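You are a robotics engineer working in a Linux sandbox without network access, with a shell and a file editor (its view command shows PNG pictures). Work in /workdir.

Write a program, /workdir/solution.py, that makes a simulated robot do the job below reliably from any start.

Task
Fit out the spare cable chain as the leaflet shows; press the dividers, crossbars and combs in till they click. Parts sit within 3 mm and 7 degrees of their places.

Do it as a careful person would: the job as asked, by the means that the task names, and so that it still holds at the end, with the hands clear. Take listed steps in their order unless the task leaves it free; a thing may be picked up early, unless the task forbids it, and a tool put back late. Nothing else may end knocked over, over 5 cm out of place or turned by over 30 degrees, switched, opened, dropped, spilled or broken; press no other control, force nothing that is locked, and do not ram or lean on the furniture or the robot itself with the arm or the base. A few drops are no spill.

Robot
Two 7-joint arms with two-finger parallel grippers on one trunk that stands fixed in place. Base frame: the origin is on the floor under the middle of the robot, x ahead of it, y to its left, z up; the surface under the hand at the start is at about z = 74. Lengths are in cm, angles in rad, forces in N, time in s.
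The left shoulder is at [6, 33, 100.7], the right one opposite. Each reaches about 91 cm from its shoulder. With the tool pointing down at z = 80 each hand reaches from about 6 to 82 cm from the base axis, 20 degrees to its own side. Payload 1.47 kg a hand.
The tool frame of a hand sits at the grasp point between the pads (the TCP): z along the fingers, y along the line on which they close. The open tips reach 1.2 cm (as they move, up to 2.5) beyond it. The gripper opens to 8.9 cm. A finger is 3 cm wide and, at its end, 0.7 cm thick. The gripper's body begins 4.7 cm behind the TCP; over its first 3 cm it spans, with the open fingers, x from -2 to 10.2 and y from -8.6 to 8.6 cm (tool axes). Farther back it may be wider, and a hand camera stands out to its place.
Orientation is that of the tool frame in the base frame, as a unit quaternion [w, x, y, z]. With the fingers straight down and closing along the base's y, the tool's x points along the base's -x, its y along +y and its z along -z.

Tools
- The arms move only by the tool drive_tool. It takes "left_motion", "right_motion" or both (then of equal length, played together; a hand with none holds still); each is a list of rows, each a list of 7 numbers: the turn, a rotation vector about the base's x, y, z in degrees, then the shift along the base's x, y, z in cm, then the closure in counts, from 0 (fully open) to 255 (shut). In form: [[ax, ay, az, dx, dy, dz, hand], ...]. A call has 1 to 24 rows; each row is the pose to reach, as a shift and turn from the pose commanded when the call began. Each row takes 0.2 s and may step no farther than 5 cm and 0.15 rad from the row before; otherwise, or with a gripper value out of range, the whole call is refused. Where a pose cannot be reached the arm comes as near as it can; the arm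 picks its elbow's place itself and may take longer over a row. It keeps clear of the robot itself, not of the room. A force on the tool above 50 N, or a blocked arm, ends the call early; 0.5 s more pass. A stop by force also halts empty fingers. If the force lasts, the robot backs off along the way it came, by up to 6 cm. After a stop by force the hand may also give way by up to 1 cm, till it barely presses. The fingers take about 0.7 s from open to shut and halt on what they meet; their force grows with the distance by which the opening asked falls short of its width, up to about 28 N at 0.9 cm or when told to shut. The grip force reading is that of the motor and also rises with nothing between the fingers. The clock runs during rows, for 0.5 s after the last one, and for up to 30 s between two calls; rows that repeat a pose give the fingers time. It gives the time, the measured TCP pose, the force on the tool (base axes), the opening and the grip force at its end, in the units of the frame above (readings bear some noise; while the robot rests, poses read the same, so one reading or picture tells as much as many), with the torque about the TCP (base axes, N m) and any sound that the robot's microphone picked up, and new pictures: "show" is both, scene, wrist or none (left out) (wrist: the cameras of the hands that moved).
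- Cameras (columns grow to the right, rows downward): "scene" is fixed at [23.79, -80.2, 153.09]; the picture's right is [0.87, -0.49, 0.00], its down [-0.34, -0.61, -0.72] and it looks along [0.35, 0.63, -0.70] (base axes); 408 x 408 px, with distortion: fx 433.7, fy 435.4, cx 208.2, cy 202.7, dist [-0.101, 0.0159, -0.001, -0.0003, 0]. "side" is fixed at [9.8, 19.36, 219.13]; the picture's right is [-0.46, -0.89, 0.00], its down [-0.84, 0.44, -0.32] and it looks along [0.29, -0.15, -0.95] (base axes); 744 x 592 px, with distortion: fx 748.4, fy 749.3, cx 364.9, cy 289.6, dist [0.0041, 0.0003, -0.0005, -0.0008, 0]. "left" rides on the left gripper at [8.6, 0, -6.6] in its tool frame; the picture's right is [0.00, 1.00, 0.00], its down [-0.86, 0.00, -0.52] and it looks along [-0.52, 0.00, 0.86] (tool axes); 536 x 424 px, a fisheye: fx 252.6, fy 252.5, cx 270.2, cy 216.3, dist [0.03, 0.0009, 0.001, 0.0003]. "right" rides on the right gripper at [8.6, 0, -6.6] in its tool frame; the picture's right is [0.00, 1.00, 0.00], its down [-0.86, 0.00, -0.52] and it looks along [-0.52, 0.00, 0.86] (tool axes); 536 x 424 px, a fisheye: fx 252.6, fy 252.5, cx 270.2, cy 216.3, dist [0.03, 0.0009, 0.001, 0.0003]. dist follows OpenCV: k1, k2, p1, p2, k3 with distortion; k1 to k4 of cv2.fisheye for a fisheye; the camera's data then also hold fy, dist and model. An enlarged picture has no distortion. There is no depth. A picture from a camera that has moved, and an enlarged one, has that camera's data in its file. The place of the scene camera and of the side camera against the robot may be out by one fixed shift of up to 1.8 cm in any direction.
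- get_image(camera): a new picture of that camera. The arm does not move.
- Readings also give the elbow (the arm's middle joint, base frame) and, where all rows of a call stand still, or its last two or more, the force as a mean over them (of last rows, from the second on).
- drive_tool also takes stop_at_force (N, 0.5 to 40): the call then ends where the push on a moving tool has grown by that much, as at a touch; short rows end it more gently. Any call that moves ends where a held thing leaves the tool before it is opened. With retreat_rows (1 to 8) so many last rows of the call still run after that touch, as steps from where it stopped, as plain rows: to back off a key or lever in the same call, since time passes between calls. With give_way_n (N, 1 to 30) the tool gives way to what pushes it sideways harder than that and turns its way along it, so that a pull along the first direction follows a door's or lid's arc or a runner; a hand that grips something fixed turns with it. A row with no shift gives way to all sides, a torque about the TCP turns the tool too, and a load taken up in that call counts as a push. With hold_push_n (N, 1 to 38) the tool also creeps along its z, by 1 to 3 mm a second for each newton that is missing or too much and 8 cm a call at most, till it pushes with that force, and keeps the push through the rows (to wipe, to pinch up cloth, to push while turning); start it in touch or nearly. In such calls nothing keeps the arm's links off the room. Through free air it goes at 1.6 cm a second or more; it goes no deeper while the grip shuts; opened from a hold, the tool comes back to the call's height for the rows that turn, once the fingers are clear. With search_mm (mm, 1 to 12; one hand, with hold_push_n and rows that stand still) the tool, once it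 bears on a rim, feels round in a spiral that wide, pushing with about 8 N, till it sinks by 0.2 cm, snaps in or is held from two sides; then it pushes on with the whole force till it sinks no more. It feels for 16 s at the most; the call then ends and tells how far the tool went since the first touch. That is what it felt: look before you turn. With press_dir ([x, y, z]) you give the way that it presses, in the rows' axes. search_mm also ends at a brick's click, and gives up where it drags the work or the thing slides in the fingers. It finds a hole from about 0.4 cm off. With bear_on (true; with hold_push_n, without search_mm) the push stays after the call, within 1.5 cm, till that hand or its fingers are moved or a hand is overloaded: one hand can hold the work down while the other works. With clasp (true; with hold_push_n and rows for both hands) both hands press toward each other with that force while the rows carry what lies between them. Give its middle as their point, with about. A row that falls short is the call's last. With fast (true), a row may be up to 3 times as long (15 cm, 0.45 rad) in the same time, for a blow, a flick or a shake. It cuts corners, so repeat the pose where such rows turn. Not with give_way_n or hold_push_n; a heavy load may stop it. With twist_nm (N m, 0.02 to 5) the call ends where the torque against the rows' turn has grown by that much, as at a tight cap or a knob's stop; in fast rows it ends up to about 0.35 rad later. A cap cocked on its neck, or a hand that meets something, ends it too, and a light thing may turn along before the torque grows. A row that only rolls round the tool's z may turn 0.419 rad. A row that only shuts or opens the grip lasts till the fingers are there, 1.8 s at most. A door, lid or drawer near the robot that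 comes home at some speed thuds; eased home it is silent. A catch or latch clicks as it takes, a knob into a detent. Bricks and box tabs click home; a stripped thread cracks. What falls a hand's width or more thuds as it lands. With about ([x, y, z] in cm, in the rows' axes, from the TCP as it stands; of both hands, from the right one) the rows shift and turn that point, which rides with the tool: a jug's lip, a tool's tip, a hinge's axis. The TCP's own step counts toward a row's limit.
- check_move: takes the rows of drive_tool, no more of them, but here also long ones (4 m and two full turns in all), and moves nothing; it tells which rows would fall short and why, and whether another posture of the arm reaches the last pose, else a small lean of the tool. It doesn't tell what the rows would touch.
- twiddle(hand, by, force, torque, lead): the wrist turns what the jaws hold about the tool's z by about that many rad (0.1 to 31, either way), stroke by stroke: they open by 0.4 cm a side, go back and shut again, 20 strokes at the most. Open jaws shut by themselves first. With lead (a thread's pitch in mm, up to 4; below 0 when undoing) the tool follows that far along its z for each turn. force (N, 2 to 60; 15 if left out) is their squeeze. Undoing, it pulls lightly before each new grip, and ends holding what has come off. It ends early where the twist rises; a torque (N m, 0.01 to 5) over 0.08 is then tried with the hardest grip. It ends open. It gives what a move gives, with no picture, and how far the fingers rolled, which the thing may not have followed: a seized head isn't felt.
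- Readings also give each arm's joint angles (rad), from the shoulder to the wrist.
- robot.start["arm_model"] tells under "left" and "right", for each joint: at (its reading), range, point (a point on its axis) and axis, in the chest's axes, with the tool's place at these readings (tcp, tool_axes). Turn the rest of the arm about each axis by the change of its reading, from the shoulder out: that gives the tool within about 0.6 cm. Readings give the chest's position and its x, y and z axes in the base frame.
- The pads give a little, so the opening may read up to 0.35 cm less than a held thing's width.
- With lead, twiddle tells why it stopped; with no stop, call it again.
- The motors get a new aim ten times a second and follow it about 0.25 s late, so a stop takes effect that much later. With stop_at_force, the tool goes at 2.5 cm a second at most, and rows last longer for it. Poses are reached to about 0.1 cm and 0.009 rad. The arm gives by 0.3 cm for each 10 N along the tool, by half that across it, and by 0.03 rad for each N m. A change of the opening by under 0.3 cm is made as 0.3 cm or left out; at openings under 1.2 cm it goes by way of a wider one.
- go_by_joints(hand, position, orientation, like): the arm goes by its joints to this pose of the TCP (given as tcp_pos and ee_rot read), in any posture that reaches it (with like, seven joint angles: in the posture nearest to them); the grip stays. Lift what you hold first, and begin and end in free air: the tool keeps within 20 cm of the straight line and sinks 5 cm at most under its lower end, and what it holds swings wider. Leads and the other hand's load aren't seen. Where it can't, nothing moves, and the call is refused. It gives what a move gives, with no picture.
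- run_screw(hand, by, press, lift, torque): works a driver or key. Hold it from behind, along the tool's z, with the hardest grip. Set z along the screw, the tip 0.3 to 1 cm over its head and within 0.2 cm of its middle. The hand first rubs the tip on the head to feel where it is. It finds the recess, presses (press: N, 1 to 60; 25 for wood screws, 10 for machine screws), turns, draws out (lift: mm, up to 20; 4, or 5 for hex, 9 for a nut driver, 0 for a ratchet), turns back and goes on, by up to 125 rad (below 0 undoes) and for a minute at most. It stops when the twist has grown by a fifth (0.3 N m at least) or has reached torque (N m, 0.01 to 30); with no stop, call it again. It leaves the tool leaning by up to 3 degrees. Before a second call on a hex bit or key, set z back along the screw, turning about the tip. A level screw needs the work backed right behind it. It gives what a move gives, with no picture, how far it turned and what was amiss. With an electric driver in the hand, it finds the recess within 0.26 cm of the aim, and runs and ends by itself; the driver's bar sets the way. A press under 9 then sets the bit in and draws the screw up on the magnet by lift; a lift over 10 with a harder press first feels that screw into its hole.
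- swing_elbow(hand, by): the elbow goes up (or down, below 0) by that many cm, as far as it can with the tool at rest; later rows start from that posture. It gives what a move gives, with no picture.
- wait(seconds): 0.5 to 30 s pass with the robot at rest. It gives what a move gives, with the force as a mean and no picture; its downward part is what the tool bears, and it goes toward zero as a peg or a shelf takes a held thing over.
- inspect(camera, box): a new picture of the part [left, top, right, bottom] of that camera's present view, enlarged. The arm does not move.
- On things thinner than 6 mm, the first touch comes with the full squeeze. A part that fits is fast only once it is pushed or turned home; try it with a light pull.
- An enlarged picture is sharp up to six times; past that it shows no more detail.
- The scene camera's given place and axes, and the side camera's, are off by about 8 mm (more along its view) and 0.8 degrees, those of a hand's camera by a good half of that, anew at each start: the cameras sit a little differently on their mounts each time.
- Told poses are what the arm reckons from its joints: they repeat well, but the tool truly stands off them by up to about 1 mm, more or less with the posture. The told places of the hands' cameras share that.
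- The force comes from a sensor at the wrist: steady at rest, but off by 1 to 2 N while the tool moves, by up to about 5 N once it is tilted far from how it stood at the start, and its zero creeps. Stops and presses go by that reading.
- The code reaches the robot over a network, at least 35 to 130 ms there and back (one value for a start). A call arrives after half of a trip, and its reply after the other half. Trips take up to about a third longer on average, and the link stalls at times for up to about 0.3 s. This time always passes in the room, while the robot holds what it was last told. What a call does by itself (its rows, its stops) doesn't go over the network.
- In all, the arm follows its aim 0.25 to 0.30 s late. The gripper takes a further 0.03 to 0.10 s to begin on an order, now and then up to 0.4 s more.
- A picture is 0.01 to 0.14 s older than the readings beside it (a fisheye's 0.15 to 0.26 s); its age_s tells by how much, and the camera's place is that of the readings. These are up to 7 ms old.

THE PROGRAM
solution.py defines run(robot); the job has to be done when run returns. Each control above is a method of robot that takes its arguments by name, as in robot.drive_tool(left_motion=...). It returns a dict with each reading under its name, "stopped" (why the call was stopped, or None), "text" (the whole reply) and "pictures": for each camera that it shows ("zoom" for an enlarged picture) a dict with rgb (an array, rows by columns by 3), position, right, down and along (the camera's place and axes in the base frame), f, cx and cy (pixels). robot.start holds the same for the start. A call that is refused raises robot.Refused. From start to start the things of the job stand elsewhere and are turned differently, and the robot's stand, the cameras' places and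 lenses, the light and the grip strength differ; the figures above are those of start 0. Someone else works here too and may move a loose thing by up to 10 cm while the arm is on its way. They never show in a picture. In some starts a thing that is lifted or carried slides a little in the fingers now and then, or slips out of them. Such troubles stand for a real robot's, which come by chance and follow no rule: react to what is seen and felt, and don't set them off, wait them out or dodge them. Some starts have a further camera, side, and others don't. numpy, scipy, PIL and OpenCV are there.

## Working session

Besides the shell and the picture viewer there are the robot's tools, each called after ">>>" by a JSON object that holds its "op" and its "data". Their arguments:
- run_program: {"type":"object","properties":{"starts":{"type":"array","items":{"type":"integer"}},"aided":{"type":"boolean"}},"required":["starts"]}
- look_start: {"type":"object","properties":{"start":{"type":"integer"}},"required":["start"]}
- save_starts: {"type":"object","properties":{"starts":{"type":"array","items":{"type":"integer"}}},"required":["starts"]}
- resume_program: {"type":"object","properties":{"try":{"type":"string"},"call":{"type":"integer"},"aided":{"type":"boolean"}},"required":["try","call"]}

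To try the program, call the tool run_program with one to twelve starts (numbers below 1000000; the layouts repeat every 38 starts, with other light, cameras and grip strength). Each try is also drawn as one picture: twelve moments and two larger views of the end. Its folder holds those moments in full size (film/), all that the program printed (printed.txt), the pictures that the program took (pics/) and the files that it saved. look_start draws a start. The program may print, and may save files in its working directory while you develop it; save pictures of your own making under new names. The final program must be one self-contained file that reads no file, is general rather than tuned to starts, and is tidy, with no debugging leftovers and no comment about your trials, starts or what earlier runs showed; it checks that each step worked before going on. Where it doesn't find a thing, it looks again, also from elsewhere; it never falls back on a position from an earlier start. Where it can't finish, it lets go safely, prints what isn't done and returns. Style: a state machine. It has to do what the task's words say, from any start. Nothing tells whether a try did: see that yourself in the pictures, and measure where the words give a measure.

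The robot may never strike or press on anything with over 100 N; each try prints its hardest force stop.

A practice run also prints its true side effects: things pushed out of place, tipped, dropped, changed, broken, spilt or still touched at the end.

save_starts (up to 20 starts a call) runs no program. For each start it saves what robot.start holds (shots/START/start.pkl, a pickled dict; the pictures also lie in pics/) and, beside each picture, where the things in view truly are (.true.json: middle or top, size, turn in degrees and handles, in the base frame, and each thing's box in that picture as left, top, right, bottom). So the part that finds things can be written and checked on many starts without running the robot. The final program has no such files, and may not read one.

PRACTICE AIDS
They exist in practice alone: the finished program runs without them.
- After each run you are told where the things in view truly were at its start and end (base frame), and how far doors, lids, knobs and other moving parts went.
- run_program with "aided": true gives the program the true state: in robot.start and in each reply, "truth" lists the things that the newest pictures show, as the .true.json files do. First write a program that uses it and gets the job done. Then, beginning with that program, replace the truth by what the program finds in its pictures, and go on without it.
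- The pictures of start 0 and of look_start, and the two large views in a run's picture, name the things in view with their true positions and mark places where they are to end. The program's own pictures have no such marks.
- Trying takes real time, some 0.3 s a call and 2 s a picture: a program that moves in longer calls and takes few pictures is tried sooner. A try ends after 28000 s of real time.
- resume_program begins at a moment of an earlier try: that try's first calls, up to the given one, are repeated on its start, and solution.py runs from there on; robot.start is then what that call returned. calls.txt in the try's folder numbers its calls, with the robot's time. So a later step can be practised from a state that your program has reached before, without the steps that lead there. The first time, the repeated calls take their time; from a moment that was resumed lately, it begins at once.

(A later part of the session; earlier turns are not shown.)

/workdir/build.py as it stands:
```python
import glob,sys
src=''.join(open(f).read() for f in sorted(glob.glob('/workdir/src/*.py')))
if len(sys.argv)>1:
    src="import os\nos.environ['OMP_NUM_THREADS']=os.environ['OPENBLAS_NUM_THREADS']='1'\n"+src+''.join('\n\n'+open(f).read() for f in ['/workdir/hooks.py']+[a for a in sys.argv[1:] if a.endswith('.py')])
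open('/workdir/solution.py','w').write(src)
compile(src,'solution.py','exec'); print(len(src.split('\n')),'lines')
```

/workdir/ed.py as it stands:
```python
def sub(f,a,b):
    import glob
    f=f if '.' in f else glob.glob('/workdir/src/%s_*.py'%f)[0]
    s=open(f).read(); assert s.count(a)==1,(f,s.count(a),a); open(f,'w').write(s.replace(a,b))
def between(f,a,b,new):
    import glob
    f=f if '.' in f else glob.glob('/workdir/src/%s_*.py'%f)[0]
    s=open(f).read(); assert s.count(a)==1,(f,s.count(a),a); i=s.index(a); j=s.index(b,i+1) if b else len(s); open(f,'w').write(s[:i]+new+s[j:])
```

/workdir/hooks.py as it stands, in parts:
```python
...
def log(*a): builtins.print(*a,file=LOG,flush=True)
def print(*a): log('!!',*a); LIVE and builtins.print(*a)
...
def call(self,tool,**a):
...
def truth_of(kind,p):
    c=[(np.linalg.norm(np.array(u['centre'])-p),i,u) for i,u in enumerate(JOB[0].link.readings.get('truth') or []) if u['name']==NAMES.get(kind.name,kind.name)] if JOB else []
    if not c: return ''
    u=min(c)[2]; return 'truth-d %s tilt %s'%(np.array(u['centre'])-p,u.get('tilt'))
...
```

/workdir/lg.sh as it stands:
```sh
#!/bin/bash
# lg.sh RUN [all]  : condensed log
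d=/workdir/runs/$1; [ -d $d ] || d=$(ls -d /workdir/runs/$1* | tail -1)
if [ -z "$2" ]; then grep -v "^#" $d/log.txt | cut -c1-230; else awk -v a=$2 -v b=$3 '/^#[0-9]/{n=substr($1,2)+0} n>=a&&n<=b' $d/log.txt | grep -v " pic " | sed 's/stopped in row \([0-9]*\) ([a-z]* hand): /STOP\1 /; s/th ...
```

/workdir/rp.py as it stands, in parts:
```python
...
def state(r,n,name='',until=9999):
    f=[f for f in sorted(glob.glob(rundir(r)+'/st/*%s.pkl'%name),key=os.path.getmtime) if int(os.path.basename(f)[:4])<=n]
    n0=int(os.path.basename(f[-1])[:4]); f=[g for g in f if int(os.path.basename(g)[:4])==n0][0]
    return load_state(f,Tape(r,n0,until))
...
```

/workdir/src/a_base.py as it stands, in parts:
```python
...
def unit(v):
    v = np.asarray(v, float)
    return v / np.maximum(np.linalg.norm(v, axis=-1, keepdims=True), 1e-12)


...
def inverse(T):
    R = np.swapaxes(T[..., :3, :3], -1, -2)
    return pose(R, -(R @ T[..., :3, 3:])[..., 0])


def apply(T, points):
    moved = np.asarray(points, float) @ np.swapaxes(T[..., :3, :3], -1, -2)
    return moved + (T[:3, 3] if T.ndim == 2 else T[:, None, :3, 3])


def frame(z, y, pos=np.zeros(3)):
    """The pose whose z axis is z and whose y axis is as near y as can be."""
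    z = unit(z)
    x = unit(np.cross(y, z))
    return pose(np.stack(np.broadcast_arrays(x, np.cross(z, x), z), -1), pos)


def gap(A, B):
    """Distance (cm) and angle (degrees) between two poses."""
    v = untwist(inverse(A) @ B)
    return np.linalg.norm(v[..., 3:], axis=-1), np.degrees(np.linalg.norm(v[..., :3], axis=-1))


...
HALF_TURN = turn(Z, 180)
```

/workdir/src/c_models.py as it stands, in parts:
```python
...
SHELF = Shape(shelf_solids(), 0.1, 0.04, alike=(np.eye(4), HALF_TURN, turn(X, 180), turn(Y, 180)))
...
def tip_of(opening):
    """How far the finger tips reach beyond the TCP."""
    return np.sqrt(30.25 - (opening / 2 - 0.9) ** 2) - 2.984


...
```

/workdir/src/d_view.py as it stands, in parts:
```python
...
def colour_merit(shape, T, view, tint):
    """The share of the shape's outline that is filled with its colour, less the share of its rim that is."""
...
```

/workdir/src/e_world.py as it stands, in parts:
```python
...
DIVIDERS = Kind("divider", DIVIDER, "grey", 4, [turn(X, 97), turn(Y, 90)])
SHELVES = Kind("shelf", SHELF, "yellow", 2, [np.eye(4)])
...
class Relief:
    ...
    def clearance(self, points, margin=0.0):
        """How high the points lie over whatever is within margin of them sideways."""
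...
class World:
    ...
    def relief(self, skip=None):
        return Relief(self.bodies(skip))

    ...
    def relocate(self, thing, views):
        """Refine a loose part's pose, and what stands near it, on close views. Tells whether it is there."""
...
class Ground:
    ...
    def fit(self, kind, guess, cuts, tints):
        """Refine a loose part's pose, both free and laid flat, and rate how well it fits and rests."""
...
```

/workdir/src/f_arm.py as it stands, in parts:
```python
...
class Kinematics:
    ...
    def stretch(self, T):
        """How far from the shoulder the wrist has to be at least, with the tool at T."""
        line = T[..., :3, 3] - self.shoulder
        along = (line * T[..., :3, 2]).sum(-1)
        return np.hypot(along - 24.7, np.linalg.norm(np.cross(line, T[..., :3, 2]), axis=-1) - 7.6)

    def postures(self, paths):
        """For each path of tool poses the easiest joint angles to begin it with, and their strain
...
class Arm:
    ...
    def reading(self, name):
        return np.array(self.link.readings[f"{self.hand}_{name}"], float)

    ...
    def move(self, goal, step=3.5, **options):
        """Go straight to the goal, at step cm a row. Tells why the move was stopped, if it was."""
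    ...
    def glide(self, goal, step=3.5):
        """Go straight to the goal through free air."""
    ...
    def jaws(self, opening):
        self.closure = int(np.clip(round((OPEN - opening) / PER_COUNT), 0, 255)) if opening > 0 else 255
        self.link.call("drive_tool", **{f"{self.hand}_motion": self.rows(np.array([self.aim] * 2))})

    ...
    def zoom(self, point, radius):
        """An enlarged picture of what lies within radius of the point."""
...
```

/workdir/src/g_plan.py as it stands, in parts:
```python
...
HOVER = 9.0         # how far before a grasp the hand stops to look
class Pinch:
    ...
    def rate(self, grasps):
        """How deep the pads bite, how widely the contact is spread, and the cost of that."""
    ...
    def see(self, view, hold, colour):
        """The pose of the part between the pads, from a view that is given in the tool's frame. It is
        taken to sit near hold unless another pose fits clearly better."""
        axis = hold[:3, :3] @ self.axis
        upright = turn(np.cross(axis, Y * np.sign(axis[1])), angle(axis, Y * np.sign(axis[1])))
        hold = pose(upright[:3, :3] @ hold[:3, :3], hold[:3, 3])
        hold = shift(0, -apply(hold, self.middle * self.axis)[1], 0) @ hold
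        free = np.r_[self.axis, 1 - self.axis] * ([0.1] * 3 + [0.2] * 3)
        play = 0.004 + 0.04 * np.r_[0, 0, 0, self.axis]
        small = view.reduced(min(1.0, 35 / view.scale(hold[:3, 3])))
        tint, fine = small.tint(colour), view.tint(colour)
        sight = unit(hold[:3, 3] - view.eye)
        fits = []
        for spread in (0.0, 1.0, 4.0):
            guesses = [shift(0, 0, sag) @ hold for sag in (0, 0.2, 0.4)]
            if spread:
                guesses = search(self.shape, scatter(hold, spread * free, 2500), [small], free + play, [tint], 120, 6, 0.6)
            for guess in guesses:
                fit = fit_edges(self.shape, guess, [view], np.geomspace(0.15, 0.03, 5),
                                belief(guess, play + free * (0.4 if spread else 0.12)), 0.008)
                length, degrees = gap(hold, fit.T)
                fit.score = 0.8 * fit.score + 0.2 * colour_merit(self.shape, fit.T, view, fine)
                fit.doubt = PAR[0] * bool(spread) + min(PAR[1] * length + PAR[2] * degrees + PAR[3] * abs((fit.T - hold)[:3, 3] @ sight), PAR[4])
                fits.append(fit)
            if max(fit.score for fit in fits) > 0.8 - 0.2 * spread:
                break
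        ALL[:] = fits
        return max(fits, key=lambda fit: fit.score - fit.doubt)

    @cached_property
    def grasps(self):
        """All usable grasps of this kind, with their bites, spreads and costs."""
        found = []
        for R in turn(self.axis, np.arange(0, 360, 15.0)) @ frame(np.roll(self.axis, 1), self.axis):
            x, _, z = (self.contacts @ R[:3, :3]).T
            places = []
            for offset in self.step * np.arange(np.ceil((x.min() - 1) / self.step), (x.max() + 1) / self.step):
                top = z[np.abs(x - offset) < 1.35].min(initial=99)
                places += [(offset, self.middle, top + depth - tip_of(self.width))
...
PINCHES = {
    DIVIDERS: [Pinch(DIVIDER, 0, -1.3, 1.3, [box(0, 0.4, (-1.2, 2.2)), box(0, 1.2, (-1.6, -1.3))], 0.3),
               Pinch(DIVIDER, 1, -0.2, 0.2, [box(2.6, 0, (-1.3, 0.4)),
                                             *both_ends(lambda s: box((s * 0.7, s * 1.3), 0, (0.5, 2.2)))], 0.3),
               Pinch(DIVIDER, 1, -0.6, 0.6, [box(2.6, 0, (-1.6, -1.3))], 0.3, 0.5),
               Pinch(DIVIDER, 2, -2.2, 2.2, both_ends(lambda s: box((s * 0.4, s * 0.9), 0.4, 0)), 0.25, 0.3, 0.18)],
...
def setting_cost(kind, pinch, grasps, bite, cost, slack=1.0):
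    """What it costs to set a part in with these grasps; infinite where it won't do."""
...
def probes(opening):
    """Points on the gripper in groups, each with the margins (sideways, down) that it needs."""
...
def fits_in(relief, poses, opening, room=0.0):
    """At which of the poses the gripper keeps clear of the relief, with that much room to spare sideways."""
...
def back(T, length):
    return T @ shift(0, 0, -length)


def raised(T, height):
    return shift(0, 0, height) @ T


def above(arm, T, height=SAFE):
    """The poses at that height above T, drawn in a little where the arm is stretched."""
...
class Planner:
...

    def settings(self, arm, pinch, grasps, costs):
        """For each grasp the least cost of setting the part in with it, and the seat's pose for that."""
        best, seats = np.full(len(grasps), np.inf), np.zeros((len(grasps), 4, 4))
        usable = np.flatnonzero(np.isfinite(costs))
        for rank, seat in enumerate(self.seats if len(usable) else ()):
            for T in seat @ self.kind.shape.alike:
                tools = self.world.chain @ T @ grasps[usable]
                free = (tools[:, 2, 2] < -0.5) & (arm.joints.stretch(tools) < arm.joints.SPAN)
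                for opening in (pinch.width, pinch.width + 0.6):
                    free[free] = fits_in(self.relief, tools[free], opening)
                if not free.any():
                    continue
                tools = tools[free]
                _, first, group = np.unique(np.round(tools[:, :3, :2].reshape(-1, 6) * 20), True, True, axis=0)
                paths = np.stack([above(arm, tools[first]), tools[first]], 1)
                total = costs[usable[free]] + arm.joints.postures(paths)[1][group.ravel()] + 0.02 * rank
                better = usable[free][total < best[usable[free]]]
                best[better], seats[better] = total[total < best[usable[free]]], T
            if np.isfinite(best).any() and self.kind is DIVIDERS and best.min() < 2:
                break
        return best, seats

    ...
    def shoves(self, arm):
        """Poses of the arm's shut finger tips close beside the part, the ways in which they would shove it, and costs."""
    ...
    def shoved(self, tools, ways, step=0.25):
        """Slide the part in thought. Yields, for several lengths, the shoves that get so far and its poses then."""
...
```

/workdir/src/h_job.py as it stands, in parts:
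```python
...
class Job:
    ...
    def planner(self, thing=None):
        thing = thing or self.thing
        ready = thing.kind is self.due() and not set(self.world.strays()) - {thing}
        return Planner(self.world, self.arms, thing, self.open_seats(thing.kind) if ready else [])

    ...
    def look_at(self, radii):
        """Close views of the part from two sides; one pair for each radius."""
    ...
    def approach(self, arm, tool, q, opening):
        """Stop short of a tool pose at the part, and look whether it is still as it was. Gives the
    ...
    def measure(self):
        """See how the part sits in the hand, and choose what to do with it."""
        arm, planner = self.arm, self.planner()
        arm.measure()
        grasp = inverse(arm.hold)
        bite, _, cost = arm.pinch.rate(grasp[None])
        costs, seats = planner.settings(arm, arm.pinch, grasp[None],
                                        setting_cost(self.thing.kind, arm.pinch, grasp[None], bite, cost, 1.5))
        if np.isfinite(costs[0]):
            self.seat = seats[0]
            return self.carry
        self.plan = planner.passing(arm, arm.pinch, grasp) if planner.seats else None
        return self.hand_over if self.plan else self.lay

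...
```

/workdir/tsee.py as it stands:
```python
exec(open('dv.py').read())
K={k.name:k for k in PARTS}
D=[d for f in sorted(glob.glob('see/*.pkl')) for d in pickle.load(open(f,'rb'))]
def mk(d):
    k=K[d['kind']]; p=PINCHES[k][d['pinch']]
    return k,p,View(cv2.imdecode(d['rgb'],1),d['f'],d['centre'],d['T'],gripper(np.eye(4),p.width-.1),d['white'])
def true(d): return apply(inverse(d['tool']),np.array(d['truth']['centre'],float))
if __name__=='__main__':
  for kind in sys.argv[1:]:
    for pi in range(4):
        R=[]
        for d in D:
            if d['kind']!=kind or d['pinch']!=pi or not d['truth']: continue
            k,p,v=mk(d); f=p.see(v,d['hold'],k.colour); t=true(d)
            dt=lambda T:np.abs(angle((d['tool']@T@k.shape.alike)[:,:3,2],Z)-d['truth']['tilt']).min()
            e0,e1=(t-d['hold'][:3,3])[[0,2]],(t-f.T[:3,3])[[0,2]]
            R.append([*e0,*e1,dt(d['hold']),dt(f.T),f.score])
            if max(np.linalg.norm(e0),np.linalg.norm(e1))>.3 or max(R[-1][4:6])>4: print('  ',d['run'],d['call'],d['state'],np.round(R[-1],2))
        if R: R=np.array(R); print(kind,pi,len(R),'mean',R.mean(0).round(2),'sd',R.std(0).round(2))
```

```bash
cd /workdir && python - <<'E'
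exec(open('ed.py').read())
between('g','                length, degrees = gap(hold, fit.T)\n','    @cached_property\n    def grasps','''                fit.score = 0.8 * fit.score + 0.2 * colour_merit(self.shape, fit.T, view, fine)
                fits.append(fit)
            if max(fit.score for fit in fits) > 0.8 - 0.2 * spread:
                break
        poses = np.array([fit.T for fit in fits])
        length, degrees = gap(hold, poses)
        doubts = np.minimum(0.16 * length + 0.008 * degrees + 0.35 * np.abs((poses - hold)[:, :3, 3] @ sight), 0.3)
        return fits[np.argmax([fit.score for fit in fits] - doubts)]

''')
sub('g','''taken to sit near hold unless another pose fits clearly better."""''','''taken to sit near hold unless another pose fits clearly better, above all along the line of sight."""''')
E
python tsee.py divider | grep -v "022_12 [45]"; ./lg.sh 022_start12 | grep -B12 -A12 'finds no free way' | cut -c1-170;  ./lg.sh 022_start12 | grep -A1 '^== hand_over shelf' | head
```

```text
   021_10 301 hand_over [0.01 0.3  0.02 0.11 1.5  1.59 0.68]
   022_12 93 measure [ 0.04  0.   -0.26 -0.13  1.3  11.35  0.67]
   022_12 226 measure [-0.05 -0.13  0.22 -0.23  1.24  0.82  0.76]
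   022_12 229 hand_over [ 0.4  -0.35  0.41 -0.35  0.42  0.92  0.73]
   022_12 313 hand_over [ 0.21 -0.28  0.12 -0.22  0.52  0.44  0.79]
   022_19 190 measure [-0.05  0.34  0.14 -0.06  2.92  0.    0.78]
divider 0 71 mean [ 0.01 -0.    0.02 -0.03  0.58  0.78  0.78] sd [0.09 0.11 0.09 0.08 0.48 1.36 0.07]
   022_12 243 measure [-0.05  0.33  0.06  0.02  0.71  1.86  0.77]
   022_12 394 align [-0.45  0.48 -0.44  0.48  2.87  2.85  0.68]
   022_12 600 align [-0.4   0.49 -0.4   0.49  3.82  3.94  0.66]
   022_19 212 align [-0.18  0.25 -0.17  0.26  0.24  0.09  0.69]
   022_19 399 align [-0.23 -0.08 -0.2   0.01  5.77  3.08  0.76]
   022_19 489 align [ 0.09  0.34 -0.18  0.12  1.55  3.1   0.71]
   022_4 320 align [-0.33  0.16 -0.33  0.16  6.89  6.96  0.72]
divider 1 77 mean [-0.05  0.09 -0.06  0.07  0.99  1.12  0.7 ] sd [0.17 0.18 0.17 0.18 1.77 1.73 0.07]
   021_2 139 measure [ 0.15 -0.42  0.15 -0.42  5.03  5.15  0.54]
   022_19 138 measure [ 0.23 -0.28  0.24 -0.26  0.94  0.79  0.75]
divider 3 5 mean [ 0.11 -0.14  0.11 -0.18  1.59  1.58  0.72] sd [0.08 0.19 0.08 0.14 1.75 1.84 0.09]
== nudge divider call 640 cpu 58 setbacks 0.5
    verify 0.81 n165 d[ 0.01 -0.06 -0.  ] r[ 0.  -0.6 -0.4] truth-d [-0.   -0.05  0.07] tilt 90 (0.0s)
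== locate divider call 651 cpu 58 setbacks 1.0
    refit_chain True 0.61 n468 moved [ 0.07 -0.03 -0.01] now [61.48  5.04 73.99] r[0.1 0.  0.1] (0.1s)
    relocate True 0.77 d[ 0.24 -0.26  0.1 ] r[ -3.   -2.8 -14.7] at [52.67 -1.11 74.63] tilt 91 truth-d [ 0.03 -0.09 -0.03] tilt 90 (0.7s)
== decide divider call 659 cpu 59 setbacks 1.0
    pick right pass pinch0 cost 8.0 gap 0.5 tilt 59 bite 0.50 (0.6s)
== pick divider call 659 cpu 60 setbacks 1.0
    verify 0.72 n264 d[ 0.   -0.04 -0.06] r[ 0.2 -0.2  0.4] truth-d [ 0.02 -0.04  0.03] tilt 90 (0.0s)
== measure divider call 669 cpu 60 setbacks 1.0
    see 0.85 n214 d[-0.04  0.07  0.07] r[0.1 1.9 0.4] hold [-0.33  0.05  3.62] truth-d [-0.06 -0.04  0.06] tilt 90 (0.1s)
== hand_over divider call 671 cpu 60 setbacks 1.0
!! hand_over: the right arm finds no free way
== recover divider call 671 cpu 60 setbacks 2.0
== measure divider call 671 cpu 60 setbacks 2.0
    see 0.85 n214 d[-0.04  0.07  0.08] r[0.1 2.1 0.4] hold [-0.33  0.05  3.62] truth-d [-0.06 -0.05  0.07] tilt 90 (0.1s)
== hand_over divider call 672 cpu 61 setbacks 2.0
    see 0.72 n212 d[0.   0.06 0.01] r[-0.5 -0.   0.1] hold [-0.29  0.04  3.56] truth-d [-0.   -0.02  0.01] tilt 83 (0.1s)
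== measure divider call 688 cpu 61 setbacks 2.0
    see 0.64 n72 d[-0. -0. -0.] r[ 0.   0.3 -0. ] hold [-0.3  -0.    2.72] truth-d [ 0.02 -0.02  0.15] tilt 83 (0.1s)
== carry divider call 690 cpu 61 setbacks 2.0
== align divider call 691 cpu 61 setbacks 2.0
    refit_chain True 0.79 n337 moved [-0.08  0.08 -0.01] now [61.39  5.13 73.98] r[0.  0.  0.2] (0.1s)
    see 0.74 n78 d[-0.  0. -0.] r[-0.1  0.   0.1] hold [-0.3   0.    2.72] truth-d [-0.01 -0.13  0.12] tilt 0 (0.1s)
    refit_chain True 0.68 n316 moved [ 0.04 -0.04 -0.01] now [61.43  5.09 73.97] r[0.  0.  0.2] (0.1s)
== hand_over shelf call 734 cpu 64 setbacks 0
    see 0.70 n123 d[ 0.15  0.04 -0.13] r[-0.1  2.2  0.5] hold [0.17 0.01 1.3 ] truth-d [0.08 0.13 0.15] tilt 91 (0.1s)
--
== hand_over shelf call 790 cpu 68 setbacks 0
    see 0.82 n121 d[-0.  0. -0.] r[-1.1  0.  -0.1] hold [0.17 0.02 1.25] truth-d [-0.18  0.18  0.08] tilt 91 (0.0s)
```

```bash
cd /workdir && ./lg.sh 022_start12 668 673 | cut -c1-330; ./lg.sh 022_start12 | grep -B14 -A6 'no place to lay' | cut -c1-170; grep -h REFUSED runs/02[0-2]*/log.txt | cut -c1-260 | sort | uniq -c | sort -rn | head
```

```text
#668 842 drive r 9 {sf: 12} [51.25, -3.74, 80.65] F [0.0, 0.0, -0.4] w 2.59 28.4 
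#669 843 drive r 3  [51.26, -3.73, 88.95] F [-0.1, -0.1, -0.1] w 2.59 28.2 
== measure divider call 669 cpu 60 setbacks 1.0
    see 0.85 n214 d[-0.04  0.07  0.07] r[0.1 1.9 0.4] hold [-0.33  0.05  3.62] truth-d [-0.06 -0.04  0.06] tilt 90 (0.1s)
== hand_over divider call 671 cpu 60 setbacks 1.0
#- go_by_joints REFUSED go_by_joints was refused: it found no way there; nothing moved
#- go_by_joints REFUSED go_by_joints was refused: it found no way there; nothing moved
!! hand_over: the right arm finds no free way
== recover divider call 671 cpu 60 setbacks 2.0
== measure divider call 671 cpu 60 setbacks 2.0
    see 0.85 n214 d[-0.04  0.07  0.08] r[0.1 2.1 0.4] hold [-0.33  0.05  3.62] truth-d [-0.06 -0.05  0.07] tilt 90 (0.1s)
== hand_over divider call 672 cpu 61 setbacks 2.0
#673 849 go_by r 0  [52.18, -3.54, 97.84] F [0.3, 0.5, -0.4] w 2.59 27.8 
== choose shelf call 769 cpu 65 setbacks 0
== locate shelf call 769 cpu 65 setbacks 0
    relocate True 0.86 d[-0.06 -0.15  0.  ] r[ 0.  -0.  -0.9] at [ 64.79 -25.85  76.09] tilt 0 truth-d [-0.09 -0.05  0.01] tilt 0 (0.2s)
== decide shelf call 778 cpu 66 setbacks 0
    pick right pass pinch0 cost 4.2 gap 1.3 tilt 0 bite 1.13 (1.3s)
== pick shelf call 778 cpu 67 setbacks 0
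    verify 0.96 n177 d[-0.07 -0.05 -0.06] r[ 0.1  0.1 -0.1] truth-d [-0.02 -0.    0.06] tilt 0 (0.0s)
== measure shelf call 788 cpu 67 setbacks 0
    see 0.75 n125 d[ 0.19  0.04 -0.17] r[ 1.4  2.7 -0.1] hold [0.17 0.02 1.25] truth-d [-0.18 -0.02 -0.19] tilt 2 (0.1s)
== hand_over shelf call 790 cpu 68 setbacks 0
    see 0.82 n121 d[-0.  0. -0.] r[-1.1  0.  -0.1] hold [0.17 0.02 1.25] truth-d [-0.18  0.18  0.08] tilt 91 (0.0s)
== measure shelf call 805 cpu 68 setbacks 0
    see 0.76 n176 d[-0.03  0.   -0.07] r[-1.4  0.9  0.8] hold [-0.03  0.    0.77] truth-d [-0.07 -0.02 -0.01] tilt 91 (0.1s)
== lay shelf call 807 cpu 68 setbacks 0
!! lay: no place to lay the shelf down
== recover shelf call 807 cpu 68 setbacks 1
== measure shelf call 807 cpu 68 setbacks 1
    see 0.78 n172 d[-0.05  0.   -0.06] r[-1.4  0.8  0.8] hold [-0.05  0.    0.79] truth-d [-0.07 -0.   -0.02] tilt 91 (0.1s)
== carry shelf call 808 cpu 68 setbacks 1
== align shelf call 810 cpu 68 setbacks 1
    refit_chain True 0.75 n316 moved [ 0.12 -0.    0.01] now [61.53  5.12 73.96] r[0.1 0.  0.1] (0.1s)
     11 #- go_by_joints REFUSED go_by_joints was refused: it found no way there; nothing moved
```

```bash
cd /workdir && ./lg.sh 022_start4 | grep -E 'relocate|pick |nudge \(|nudge None|== decide cross' | tail -62 | head -24 | cut -c1-150; cat > t9.py <<'E'
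exec(open('rp.py').read())
job=state('022_12',805,'measure',807); job.arm.measure(); arm=job.arm; P=job.planner(); g=inverse(arm.hold)[None]
bite,_,cost=arm.pinch.rate(g); print(bite,setting_cost(SHELVES,arm.pinch,g,bite,cost,1.5))
for T in P.seats[0]@SHELF.alike:
    t=job.world.chain@T@g
    if t[0,2,2]<-.5:
        for o in (5.2,5.8): print([ (P.relief.clearance(apply(t,p),s).min()-d).round(2) for p,s,d in probes(o)])
E
python t9.py
```

```text
    pick None (0.0s)
    nudge ('cost 53.0', 'left', array([0.9, 0.5]), 'tilt 22', 'moves', array([ 0., -0.]), 'turn 1') (0.4s)
    relocate True 0.86 d[ 0.24  0.33 -0.02] r[   0.     0.1 -179.2] at [88.33 31.26 74.67] tilt 0 truth-d [-0.03  0.14  0.03] tilt 0 (0.2s)
== decide crossbar call 717 cpu 41 setbacks 2.0
    pick None (0.0s)
    nudge ('cost 53.2', 'left', array([0.5, 0.9]), 'tilt 22', 'moves', array([0.2, 0.3]), 'turn 3') (0.4s)
    relocate True 0.83 d[-0.02  0.11  0.01] r[ 0.   0.  -1.7] at [88.55 31.66 74.68] tilt 0 truth-d [0.05 0.14 0.02] tilt 0 (0.2s)
== decide crossbar call 736 cpu 42 setbacks 2.5
    pick None (0.0s)
    nudge ('cost 53.4', 'left', array([0.5, 0.9]), 'tilt 22', 'moves', array([0.2, 0.3]), 'turn 3') (0.4s)
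    relocate True 0.83 d[-0.08 -0.03  0.  ] r[-0.   0.  -1.7] at [88.7  31.9  74.68] tilt 0 truth-d [-0.    0.1   0.02] tilt 0 (0.2s)
== decide crossbar call 757 cpu 43 setbacks 3.0
    pick None (0.0s)
    nudge None (0.4s)
    relocate True 0.82 d[0.01 0.02 0.  ] r[  -0.    -0.  -179.9] at [88.71 31.92 74.69] tilt 0 truth-d [-0.01  0.08  0.01] tilt 0 (0.2s)
== decide crossbar call 815 cpu 45 setbacks 4.0
    pick None (0.0s)
    nudge None (0.4s)
    relocate True 0.85 d[ 0.02 -0.06 -0.01] r[  -0.     0.1 -180. ] at [88.73 31.86 74.67] tilt 0 truth-d [-0.03  0.14  0.03] tilt 0 (0.2s)
== decide crossbar call 823 cpu 46 setbacks 5.0
    pick None (0.0s)
    nudge None (0.4s)
    relocate True 0.84 d[-0.02  0.    0.01] r[-0.  0. -0.] at [88.71 31.87 74.68] tilt 0 truth-d [-0.01  0.13  0.02] tilt 0 (0.2s)
== decide crossbar call 831 cpu 47 setbacks 6.0
#807 pic left [185, 215, 344, 374]
    see 0.87 n172 d[-0.13  0.02  0.01] r[-1.4  0.2  0.8] hold [-0.13  0.02  0.86] truth-d [-0.12  0.07 -0.1 ] tilt 91 (0.1s)
!! [1.47] [1.88]
!! [np.float64(0.43), np.float64(2.27), np.float64(0.43), np.float64(0.26), np.float64(2.27)]
!! [np.float64(0.76), np.float64(2.27), np.float64(0.76), np.float64(0.37), np.float64(2.27)]
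!! [np.float64(0.43), np.float64(2.27), np.float64(0.43), np.float64(0.26), np.float64(2.27)]
!! [np.float64(0.76), np.float64(2.27), np.float64(0.76), np.float64(-0.05), np.float64(2.27)]
```

```bash
cd /workdir && python - <<'E'
exec(open('ed.py').read())
sub('g','def settings(self, arm, pinch, grasps, costs):','def settings(self, arm, pinch, grasps, costs, room=0.0):')
sub('g','free[free] = fits_in(self.relief, tools[free], opening)\n                if not free.any()','free[free] = fits_in(self.relief, tools[free], opening, room)\n                if not free.any()')
sub('h','''        costs, seats = planner.settings(arm, arm.pinch, grasp[None],
                                        setting_cost(self.thing.kind, arm.pinch, grasp[None], bite, cost, 1.5))
''','''        cost = setting_cost(self.thing.kind, arm.pinch, grasp[None], bite, cost, 1.5)
        costs, seats = planner.settings(arm, arm.pinch, grasp[None], cost, -0.15)
''')
E
./lg.sh 022_start4 | grep '== decide cross' | sed -n 5,6p; cat > t9.py <<'E'
exec(open('rp.py').read())
job=state('022_4',660,'decide'); P=job.planner(); arm=job.arms[0]; t=job.thing
print(t.T.round(2),[ (u.kind.name,u.T.round(2)[:2]) for u in job.world.things if u.kind.name=='leaflet'])
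print(arm.joints.shoulder)
tools,ways,costs=P.shoves(arm); print(len(tools)); inward=ways[:,0]<-.4
print(np.c_[tools[inward][:,:3,3],tools[inward][:,:3,2],tools[inward][:,:3,1],ways[inward][:,:2],arm.joints.stretch(tools[inward])][::4])
for L,alive,ends in P.shoved(tools,ways): print(L,len(alive),inward[alive].sum())
E
python t9.py
```

```text
== decide crossbar call 644 cpu 37 setbacks 0
== decide crossbar call 663 cpu 38 setbacks 0.5
!! [[ 0.95  0.32  0.   87.36]
 [-0.32  0.95  0.   30.48]
 [ 0.   -0.    1.   74.7 ]
 [ 0.    0.    0.    1.  ]] [('leaflet', array([[ 0.99,  0.14,  0.  , 88.83],
       [-0.14,  0.99,  0.  ,  1.32]]))]
!! [  6.    33.01 100.71]
!! 64
!! []
!! 1.0 48 0
!! 2.0 31 0
!! 3.0 27 0
!! 4.0 22 0
!! 6.0 14 0
!! 8.0 11 0
!! 10.0 9 0
!! 12.0 7 0
```

```bash
cd /workdir && ls runs/022_start0/st | grep -E '^02[2-5]' && cat > x.py <<'E'
RESUME='/workdir/runs/022_start0/st/0226_decide.pkl'
def decide(self):
    thing=self.thing; arm=self.arms[1]; pinch=PINCHES[DIVIDERS][0]
    for trial,(lift,dx) in enumerate(((0,0),(0,0.6),(0.05,0),(0.1,0),(0,-0.6),(0.15,0),(0,0))):
        T=thing.T; fl=apply(T,np.array([0,0,-1.45+dx])); y=unit(T[:3,0]*[1,1,0]); y=y*np.sign(y[1])
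        tool=frame(-Z,y,[fl[0],fl[1],75.2+tip_of(2.6)])
        if tool[0,0]<0: tool=tool@HALF_TURN
        q=arm.joints.postures(np.array([[above(arm,back(tool,HOVER)),tool]]))[0][0]
        tool=self.approach(arm,tool,q,3.4)
        arm.glide(back(tool,3)); arm.glide(back(tool,.5))
        r=arm.move(raised(tool,-.3),.1,stop_at_force=3); log('touch',r and 1,(arm.T-tool)[2,3],arm.reading('force'))
        arm.aim=arm.T
        if lift: arm.glide(raised(arm.aim,lift))
        a=arm.aim; arm.jaws(0); log('shut',arm.opening,arm.reading('force'),(arm.T-tool)[2,3])
        r=arm.move(raised(a,4),.5,stop_at_force=12); self.link.call('wait',seconds=2); log('TRIAL',trial,lift,dx,r,arm.opening)
        if arm.opening>2:
            arm.zoom(thing.place+4*Z,4); log(truth_of(thing.kind,thing.place+4*Z))
            arm.move(raised(a,.1),.3,stop_at_force=5)
        arm.jaws(3.6); arm.glide(raised(arm.aim,4))
        views=next(self.look_at((5,))); self.world.relocate(thing,views)
    return None
Job.decide=decide
E
python build.py x.py
```

```text
0226_decide.pkl
0226_nudge.pkl
0237_locate.pkl
0247_decide.pkl
0247_nudge.pkl
0258_locate.pkl
2423 lines
```

>>> {"op": "resume_program", "data": {"try": "022_start0", "call": 226, "aided": true}}

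```text
start 0: the program ran to its end; ended at 690 s after 336 calls; force stops 1, the hardest at 54 N; side effects: none; picture: runs/023_start0/film.png
truly, at the start (base frame, cm): chain shelf middle [73.6, -27.3, 76.1], turned -90.0 degrees; chain shelf middle [73.7, -33.9, 76.1], turned -90.0 degrees; chain divider middle [61.2, -19.3, 75.6], turned 101.0 degrees; chain divider middle [71.5, -49.0, 74.4], turned 37.0 degrees; chain divider middle [43.2, -42.5, 74.4], turned -123.0 degrees; chain divider middle [63.6, -3.2, 75.7], turned -112.0 degrees; chain crossbar middle [62.2, 34.1, 74.7], turned -1.0 degrees; chain crossbar middle [48.9, -1.3, 74.7], turned -27.0 degrees; chain crossbar middle [88.8, 26.5, 74.7], turned -128.0 degrees; chain crossbar middle [35.4, 15.5, 74.7], turned -162.0 degrees; chain crossbar middle [44.0, 35.5, 74.7], turned -7.0 degrees; tie comb middle [71.2, 34.7, 74.6], turned 68.0 degrees; tie comb middle [78.6, 21.8, 74.6], turned 139.0 degrees; divider holder middle [66.9, -30.6, 74.9], turned -90.0 degrees
truly, at the end (base frame, cm): chain shelf middle [73.6, -27.3, 76.1], turned -90.0 degrees; chain shelf middle [73.7, -33.9, 76.1], turned -90.0 degrees; chain divider middle [37.9, 0.0, 74.4], turned 120.0 degrees; chain divider middle [71.5, -49.0, 74.4], turned 37.0 degrees; chain divider middle [43.2, -42.5, 74.4], turned -123.0 degrees; chain divider middle [62.8, -3.0, 74.8], turned -89.0 degrees; chain crossbar middle [62.2, 34.1, 74.7], turned -1.0 degrees; chain crossbar middle [48.9, -1.3, 74.7], turned -27.0 degrees; chain crossbar middle [88.8, 26.5, 74.7], turned -128.0 degrees; chain crossbar middle [35.4, 15.5, 74.7], turned -162.0 degrees; chain crossbar middle [44.0, 35.5, 74.7], turned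 -7.0 degrees; tie comb middle [71.2, 34.7, 74.6], turned 68.0 degrees; tie comb middle [78.6, 21.8, 74.6], turned 139.0 degrees; comb holder middle [76.0, 0.0, 74.8], turned -90.0 degrees; divider holder middle [66.9, -30.6, 74.9], turned -90.0 degrees; cable chain leaflet middle [95.2, -2.3, 87.3], turned -92.0 degrees
decide: the right arm was stopped: stopped in row 1 (right hand): the force on the tool passed its limit at 54 N (the readings are from after the stop); the commanded pose is now the measured one
Not done: 4 x divider
Not done: 2 x shelf
Not done: 5 x crossbar
Not done: 2 x comb
```

```bash
cd /workdir && ./lg.sh 023 | grep -E 'touch|shut|TRIAL|reloc|^truth|!!|Error' | cut -c1-170
```

```text
touch 1 -0.034509101309197376 [ 0.  -0.3  1. ]
shut 2.61 [ 0.3 -0.3  2.8] 0.0054908986907946655
TRIAL 0 0 0 None 2.61
truth-d [-0.06  0.03 -0.14] tilt 97
    relocate True 0.79 d[-0.08  0.05 -0.04] r[-178.6   -2.3  -21.9] at [63.08 -3.08 74.8 ] tilt 97 truth-d [0.02 0.08 0.  ] tilt 97 (0.9s)
touch 1 0.003589780732369263 [0.2 0.  1.4]
shut 2.61 [ 0.5 -1.1  2. ] 0.043589780732361305
TRIAL 1 0 0.6 None 2.61
truth-d [-0.08 -0.02  0.  ] tilt 97
    relocate True 0.81 d[-0.04 -0.06  0.05] r[-178.6   -3.9  -22. ] at [63.04 -3.14 74.85] tilt 97 truth-d [ 0.06  0.04 -0.05] tilt 97 (0.7s)
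touch 1 -0.013925979136359956 [ 0.1 -0.1  1.5]
shut 2.61 [ 0.3 -0.7  2.1] 0.0360740208636372
TRIAL 2 0.05 0 None 2.61
truth-d [-0.04  0.04 -0.05] tilt 98
    relocate True 0.78 d[-0.02  0.01 -0.  ] r[-0.  0.  1.] at [63.02 -3.13 74.84] tilt 97 truth-d [-0.02  0.03 -0.04] tilt 97 (0.8s)
touch 1 -0.07914752175882711 [-0.2  0.   1.4]
shut 2.61 [0.  0.  1.2] 0.05085247824116834
TRIAL 3 0.1 0 None 2.61
truth-d [-0.02 -0.07  0.06] tilt 96
    relocate True 0.81 d[-0.04 -0.08 -0.  ] r[ 0.  -0.  -0.1] at [62.98 -3.21 74.84] tilt 97 truth-d [ 0.02  0.01 -0.04] tilt 97 (0.7s)
!! decide: the right arm was stopped: stopped in row 1 (right hand): the force on the tool passed its limit at 54 N (the readings are from after the stop); the commanded 
    relocate True 0.82 d[-0.01  0.02 -0.02] r[ 0.4 -1.2 -0. ] at [62.97 -3.2  74.82] tilt 98 truth-d [ 0.03 -0.   -0.02] tilt 97 (0.7s)
touch 1 -0.005881229488608142 [-0.2  0.3  1.4]
shut 2.61 [-0.8  0.   3.2] 0.0341187705113839
TRIAL 0 0 0 None 2.61
truth-d [-0.07 -0.   -0.12] tilt 97
    relocate True 0.84 d[-0.08  0.04 -0.04] r[177.8   5.2  23.8] at [62.88 -3.16 74.79] tilt 97 truth-d [0.02 0.06 0.01] tilt 97 (0.8s)
touch 1 -0.038949181594801985 [0.  0.2 1.2]
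shut 2.61 [ 0.1 -0.2  1.2] 0.001050818405190057
TRIAL 1 0 0.6 None 2.61
truth-d [0.02 0.06 0.01] tilt 97
    relocate True 0.84 d[-0.07  0.04  0.03] r[-178.6   -3.5  -22. ] at [62.82 -3.12 74.82] tilt 97 truth-d [ 0.08  0.02 -0.02] tilt 97 (0.7s)
touch 1 0.013959316338215899 [ 0.  -0.6  1.8]
shut 2.61 [ 0.3 -0.1  0.6] 0.0939593163382142
TRIAL 2 0.05 0 None 2.61
truth-d [0.08 0.02 0.08] tilt 97
    relocate True 0.83 d[ 0.03 -0.03 -0.01] r[0.  0.  0.8] at [62.84 -3.15 74.81] tilt 97 truth-d [ 0.06  0.05 -0.01] tilt 97 (0.7s)
touch 1 -0.053734926955456785 [-0.4  0.2  0.9]
shut 2.61 [0.  0.3 0.3] 0.036265073044546625
TRIAL 3 0.1 0 None 2.61
truth-d [ 0.06  0.05 -0.01] tilt 97
    relocate True 0.82 d[-0.03 -0.01 -0.01] r[178.5   5.4  22. ] at [62.81 -3.16 74.81] tilt 97 truth-d [ 0.09  0.06 -0.01] tilt 97 (0.7s)
touch 1 -0.01469045364629551 [-0.2 -0.2  1. ]
shut 2.61 [0.3 0.3 2.3] 0.015309546353705628
TRIAL 4 0 -0.6 None 2.61
truth-d [-0.01  0.06 -0.11] tilt 97
    relocate True 0.79 d[-0.07  0.02  0.04] r[178.6   4.3  21.9] at [62.75 -3.14 74.84] tilt 97 truth-d [ 0.05  0.04 -0.04] tilt 97 (0.4s)
touch 1 -0.06562162681308337 [-0.1  0.3  1.4]
shut 2.61 [0.1 0.  0.4] 0.03437837318691095
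TRIAL 5 0.15 0 None 2.61
truth-d [-0.05  0.14  0.06] tilt 97
    relocate True 0.80 d[ 0.05  0.06 -0.  ] r[-2.7 -0.8 -1.2] at [62.8  -3.08 74.84] tilt 98 truth-d [ 0.    0.08 -0.04] tilt 97 (0.7s)
touch 1 -0.008543086491755503 [0.  0.3 1.2]
shut 2.61 [-0.2 -0.5  2.7] 0.041456913508241655
TRIAL 6 0 0 None 2.61
truth-d [ 0.   -0.02 -0.14] tilt 97
    relocate True 0.81 d[-0.09  0.03 -0.01] r[2.7 0.8 0.8] at [62.71 -3.05 74.83] tilt 97 truth-d [ 0.09  0.05 -0.03] tilt 97 (0.7s)
!! Not done: 4 x divider
!! Not done: 2 x shelf
!! Not done: 5 x crossbar
!! Not done: 2 x comb
```

```bash
cd /workdir && cat src/b_shape.py | sed -n 1,151p; cat t4.py
```

```text
# ---------------------------------------------------------------------------
# Shapes: unions of convex solids
# ---------------------------------------------------------------------------
def box(xs, ys, zs):
    """Corners of a box; a single number stands for a width about zero."""
    spans = [s if np.ndim(s) else (-s / 2, s / 2) for s in (xs, ys, zs)]
    return np.array(list(itertools.product(*spans)), float)


def prism(outline, axis, span):
    return np.array([np.insert(p, axis, s) for p in np.array(outline, float) for s in span])


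def faces_of(corners):
    planes = ConvexHull(corners).equations
    return planes[np.unique(np.round(planes, 5) + 0.0, axis=0, return_index=True)[1]]


def sphere_points(count):
    k = np.arange(count) + 0.5
    z, turned = 1 - 2 * k / count, np.pi * (1 + 5 ** 0.5) * k
    return np.c_[np.sqrt(1 - z * z) * np.cos(turned), np.sqrt(1 - z * z) * np.sin(turned), z]


SIGHTS = sphere_points(200)


class Shape:
    """A rigid body. spacing: the distance of the sample points on its edges; rounding: their radius;
    alike: the turns that leave it as it was."""

    def __init__(self, solids, spacing=0.15, rounding=0.0, faces=None, alike=(np.eye(4), HALF_TURN)):
        self.solids, self.spacing, self.rounding, self.alike = solids, spacing, rounding, np.array(alike)
        self.faces = faces or [faces_of(s) for s in solids]
        self.planes = np.vstack(self.faces)
        self.first = np.cumsum([0] + [len(f) for f in self.faces[:-1]])
        self.corners = np.vstack(solids)
        self.radius = np.linalg.norm(self.corners, axis=1).max()

    @staticmethod
    def joined(members, spacing=0.15):
        """One shape of several (shape, pose) pairs."""
        return Shape([apply(T, s) for shape, T in members for s in shape.solids], spacing,
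                     faces=[f @ inverse(T) for shape, T in members for f in shape.faces])

    @cached_property
    def middle(self):
        """The centre of mass, roughly."""
        return np.average([s.mean(0) for s in self.solids], 0, [ConvexHull(s).volume for s in self.solids])

    def distance(self, points):
        """A lower bound of the signed distance to the body."""
        d = self.planes[:, :3] @ np.asarray(points).T + self.planes[:, 3:]
        return np.maximum.reduceat(d, self.first).min(0)

    def hides(self, eye, points, slack=0.03):
        """Which points the body hides from the eye (all in the body's frame)."""
        line = points - eye
        length = np.linalg.norm(line, axis=1)
        start = (self.planes[:, :3] @ eye + self.planes[:, 3] + 0.005)[:, None].astype(np.float32)
        rate = (self.planes[:, :3] @ (line / length[:, None]).T).astype(np.float32)
        rate[np.abs(rate) < 1e-9] = 1e-9
        cross = -start / rate
        enter = np.maximum.reduceat(np.where(rate < 0, cross, 0), self.first)
        leave = np.minimum.reduceat(np.where(rate > 0, cross, np.inf), self.first)
        return ((enter < leave) & (enter < length - slack)).any(0)

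    @cached_property
    def edges(self):
        """Rows of point, tangent and the two faces' normals along the body's outer edges."""
        rows = []
        for corners, faces in zip(self.solids, self.faces):
            on = np.abs(corners @ faces[:, :3].T + faces[:, 3]) < 1e-5
            for i, j in np.argwhere(np.triu(on.T.astype(int) @ on, 1) >= 2):
                ends = corners[on[:, i] & on[:, j]]
                line = ends[-1] - ends[0]
                count = max(1, round(np.linalg.norm(line) / self.spacing))
                rows += [(ends[0] + line * (k + 0.5) / count, unit(line), faces[i, :3], faces[j, :3])
                         for k in range(count)]
        rows = np.array(rows)
        outer = [self.distance(rows[:, 0] + 0.004 * (u * rows[:, 2] + v * rows[:, 3])) > -1e-4
                 for u, v in ((1, 1), (1, -0.5), (-0.5, 1))]
        return rows[np.all(outer, axis=0)]

    @lru_cache(maxsize=64)
    def skin(self, spacing):
        """Points on the body's surface, no farther apart than about spacing."""
        points = [self.corners]
        for corners, faces in zip(self.solids, self.faces):
            for face in faces:
                rim = corners[np.abs(corners @ face[:3] + face[3]) < 1e-5]
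                local = frame(face[:3], rim[1] - rim[0], rim[0])
                flat = apply(inverse(local), rim)
                axes = [np.linspace(a, b, int(np.ceil((b - a) / spacing - 1e-6)) + 1)
                        for a, b in zip(flat.min(0)[:2], flat.max(0)[:2])]
                grid = apply(local, np.stack(np.meshgrid(*axes, [0.0]), -1).reshape(-1, 3))
                points.append(grid[(grid @ faces[:, :3].T + faces[:, 3]).max(1) < 1e-4])
        points = np.vstack(points)
        points = points[np.unique(np.round(points * 2 / spacing), axis=0, return_index=True)[1]]
        return points[self.distance(points) > -1e-3]

    def seen_edges(self, eye, choose=None):
        """Points, tangents and outward directions of the edges that the eye sees, and which of
        them are outlines. choose picks among the points before the hidden ones are sorted out."""
        point, tangent, side_a, side_b = self.edges.transpose(1, 0, 2)
        sight = unit(eye - point)
        a, b = (sight * side_a).sum(1) > 0, (sight * side_b).sum(1) > 0
        sharp = (side_a * side_b).sum(1) < 0.85
        seen = np.flatnonzero(((a != b) | (a & sharp)) & (np.abs((sight * tangent).sum(1)) < 0.96))
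        if choose:
            seen = seen[choose(point[seen])]
        seen = seen[~self.hides(eye, point[seen])]
        outline = (a != b)[seen]
        middle = unit(side_a[seen] + side_b[seen])
        across = unit(np.cross(tangent[seen], sight[seen]))
        across *= np.sign((across * middle).sum(1, keepdims=True) + 1e-9)
        inset = self.rounding * sharp[seen, None] * (np.where(outline[:, None], across, middle) - 2 ** 0.5 * middle)
        return point[seen] + inset, tangent[seen], across, outline

    @cached_property
    def aspects(self):
        """For each of the SIGHTS a few seen edge points with their tangents, and points on the seen faces."""
        skin = self.skin(self.radius / 12)
        edges, faces = [], []
        for sight in SIGHTS:
            points, tangents, _, outline = self.seen_edges((28 + self.radius) * sight, lambda p: evenly(len(p), 240))
            weight = np.cumsum(np.where(outline, 1, 0.4) * np.linalg.norm(np.cross(tangents, sight), axis=1))
            chosen = np.searchsorted(weight, (np.arange(56) + 0.5) / 56 * weight[-1])
            edges.append(np.stack([points[chosen], tangents[chosen]], 1))
            faces.append(skin[np.random.default_rng(len(faces)).choice(len(skin), 24)] * 0.92)
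        return np.array(edges, np.float32), np.array(faces, np.float32)


def evenly(count, limit):
    return np.linspace(0, count - 1, min(count, limit)).astype(int)


def paint(canvas, corners, slopes):
    """Raise the canvas, inside the hull of the corners (pixels), to the least of the affine slopes."""
    low = np.maximum(np.floor(corners.min(0)).astype(int), 0)
    high = np.minimum(np.ceil(corners.max(0)).astype(int) + 1, canvas.shape[::-1])
    if (high <= low).any() or not len(slopes):
        return
    mask = np.zeros((high - low)[::-1], np.uint8)
    cv2.fillConvexPoly(mask, cv2.convexHull(np.round((corners - low) * 16).astype(np.int32)), 1, shift=4)
    u, v = (np.arange(a, b, dtype=np.float32) for a, b in zip(low, high))
    a, b, c = slopes.astype(np.float32).T[:, :, None, None]
    part = canvas[low[1]:high[1], low[0]:high[0]]
    np.maximum(part, (a * u + (b * v[:, None] + c)).min(0), out=part, where=mask > 0)
exec(open('dv.py').read())
A=fakearms(); t0=time.time()
def inchain(W,t): p=apply(inverse(W.chain),t.place); return abs(p[0])<5.5 and abs(p[1])<21
def desc(t,p): return p and '%s %s pinch%d cost %.1f gap %.1f tilt %.0f bite %.2f'%(p.arm.hand,p.sequel,PINCHES[t.kind].index(p.pinch),p.cost,p.opening-p.pinch.width,angle((t.T@p.grasp)[:3,2],-Z),p.pinch.rate(p.grasp[None])[0][0])
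for s in map(int,sys.argv[1:]):
    W=loadworld(s); print('==',s,W.chain[:2,3].round(1))
    for t in W.things:
        if t.kind in PARTS: t.T=Ground(W,t).fixed.settled(t.shape,t.T[None])[0] if abs(Ground(W,t).fixed.settled(t.shape,t.T[None])[0,2,3]-t.T[2,3])<.3 else t.T
    def plan(t,seats):
        t0=time.time(); P=Planner(W,A,t,seats); p=P.pick()
        if p is None or len(sys.argv)==2 or p.sequel=='lay' or p.cost>7 or t.kind is SHELVES: print(' ',t.kind.name,t.place.round(1),'in' if inchain(W,t) else '',desc(t,p),'%.1fs'%(time.time()-t0))
        if p is None or p.cost>13:
            t0=time.time(); d=P.nudge(); d=d and d[1:]; print('      nudge',d and (d[0].hand,(d[2]-d[1])[:2,3].round(1),'tilt %.0f'%angle(d[1][:3,2],-Z),'moves',(d[4]-t.T)[:2,3].round(1),'turn %.0f'%gap(d[4],t.T)[1]),'%.1fs'%(time.time()-t0),end=' ')
            if d: t.T=d[4]; print(desc(t,Planner(W,A,t,seats).pick()))
            else: print()
    for t in sorted(W.strays(),key=lambda t:-t.place[2]):
        plan(t,[]); t.T=shift(0,200,0)@t.T
    for k in (DIVIDERS,SHELVES,CROSSBARS,COMBS):
        for t,seat in zip(W.of(k),SEATS[k]):
            if t.place[1]<100: plan(t,[seat])
            t.T=W.chain@seat
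```

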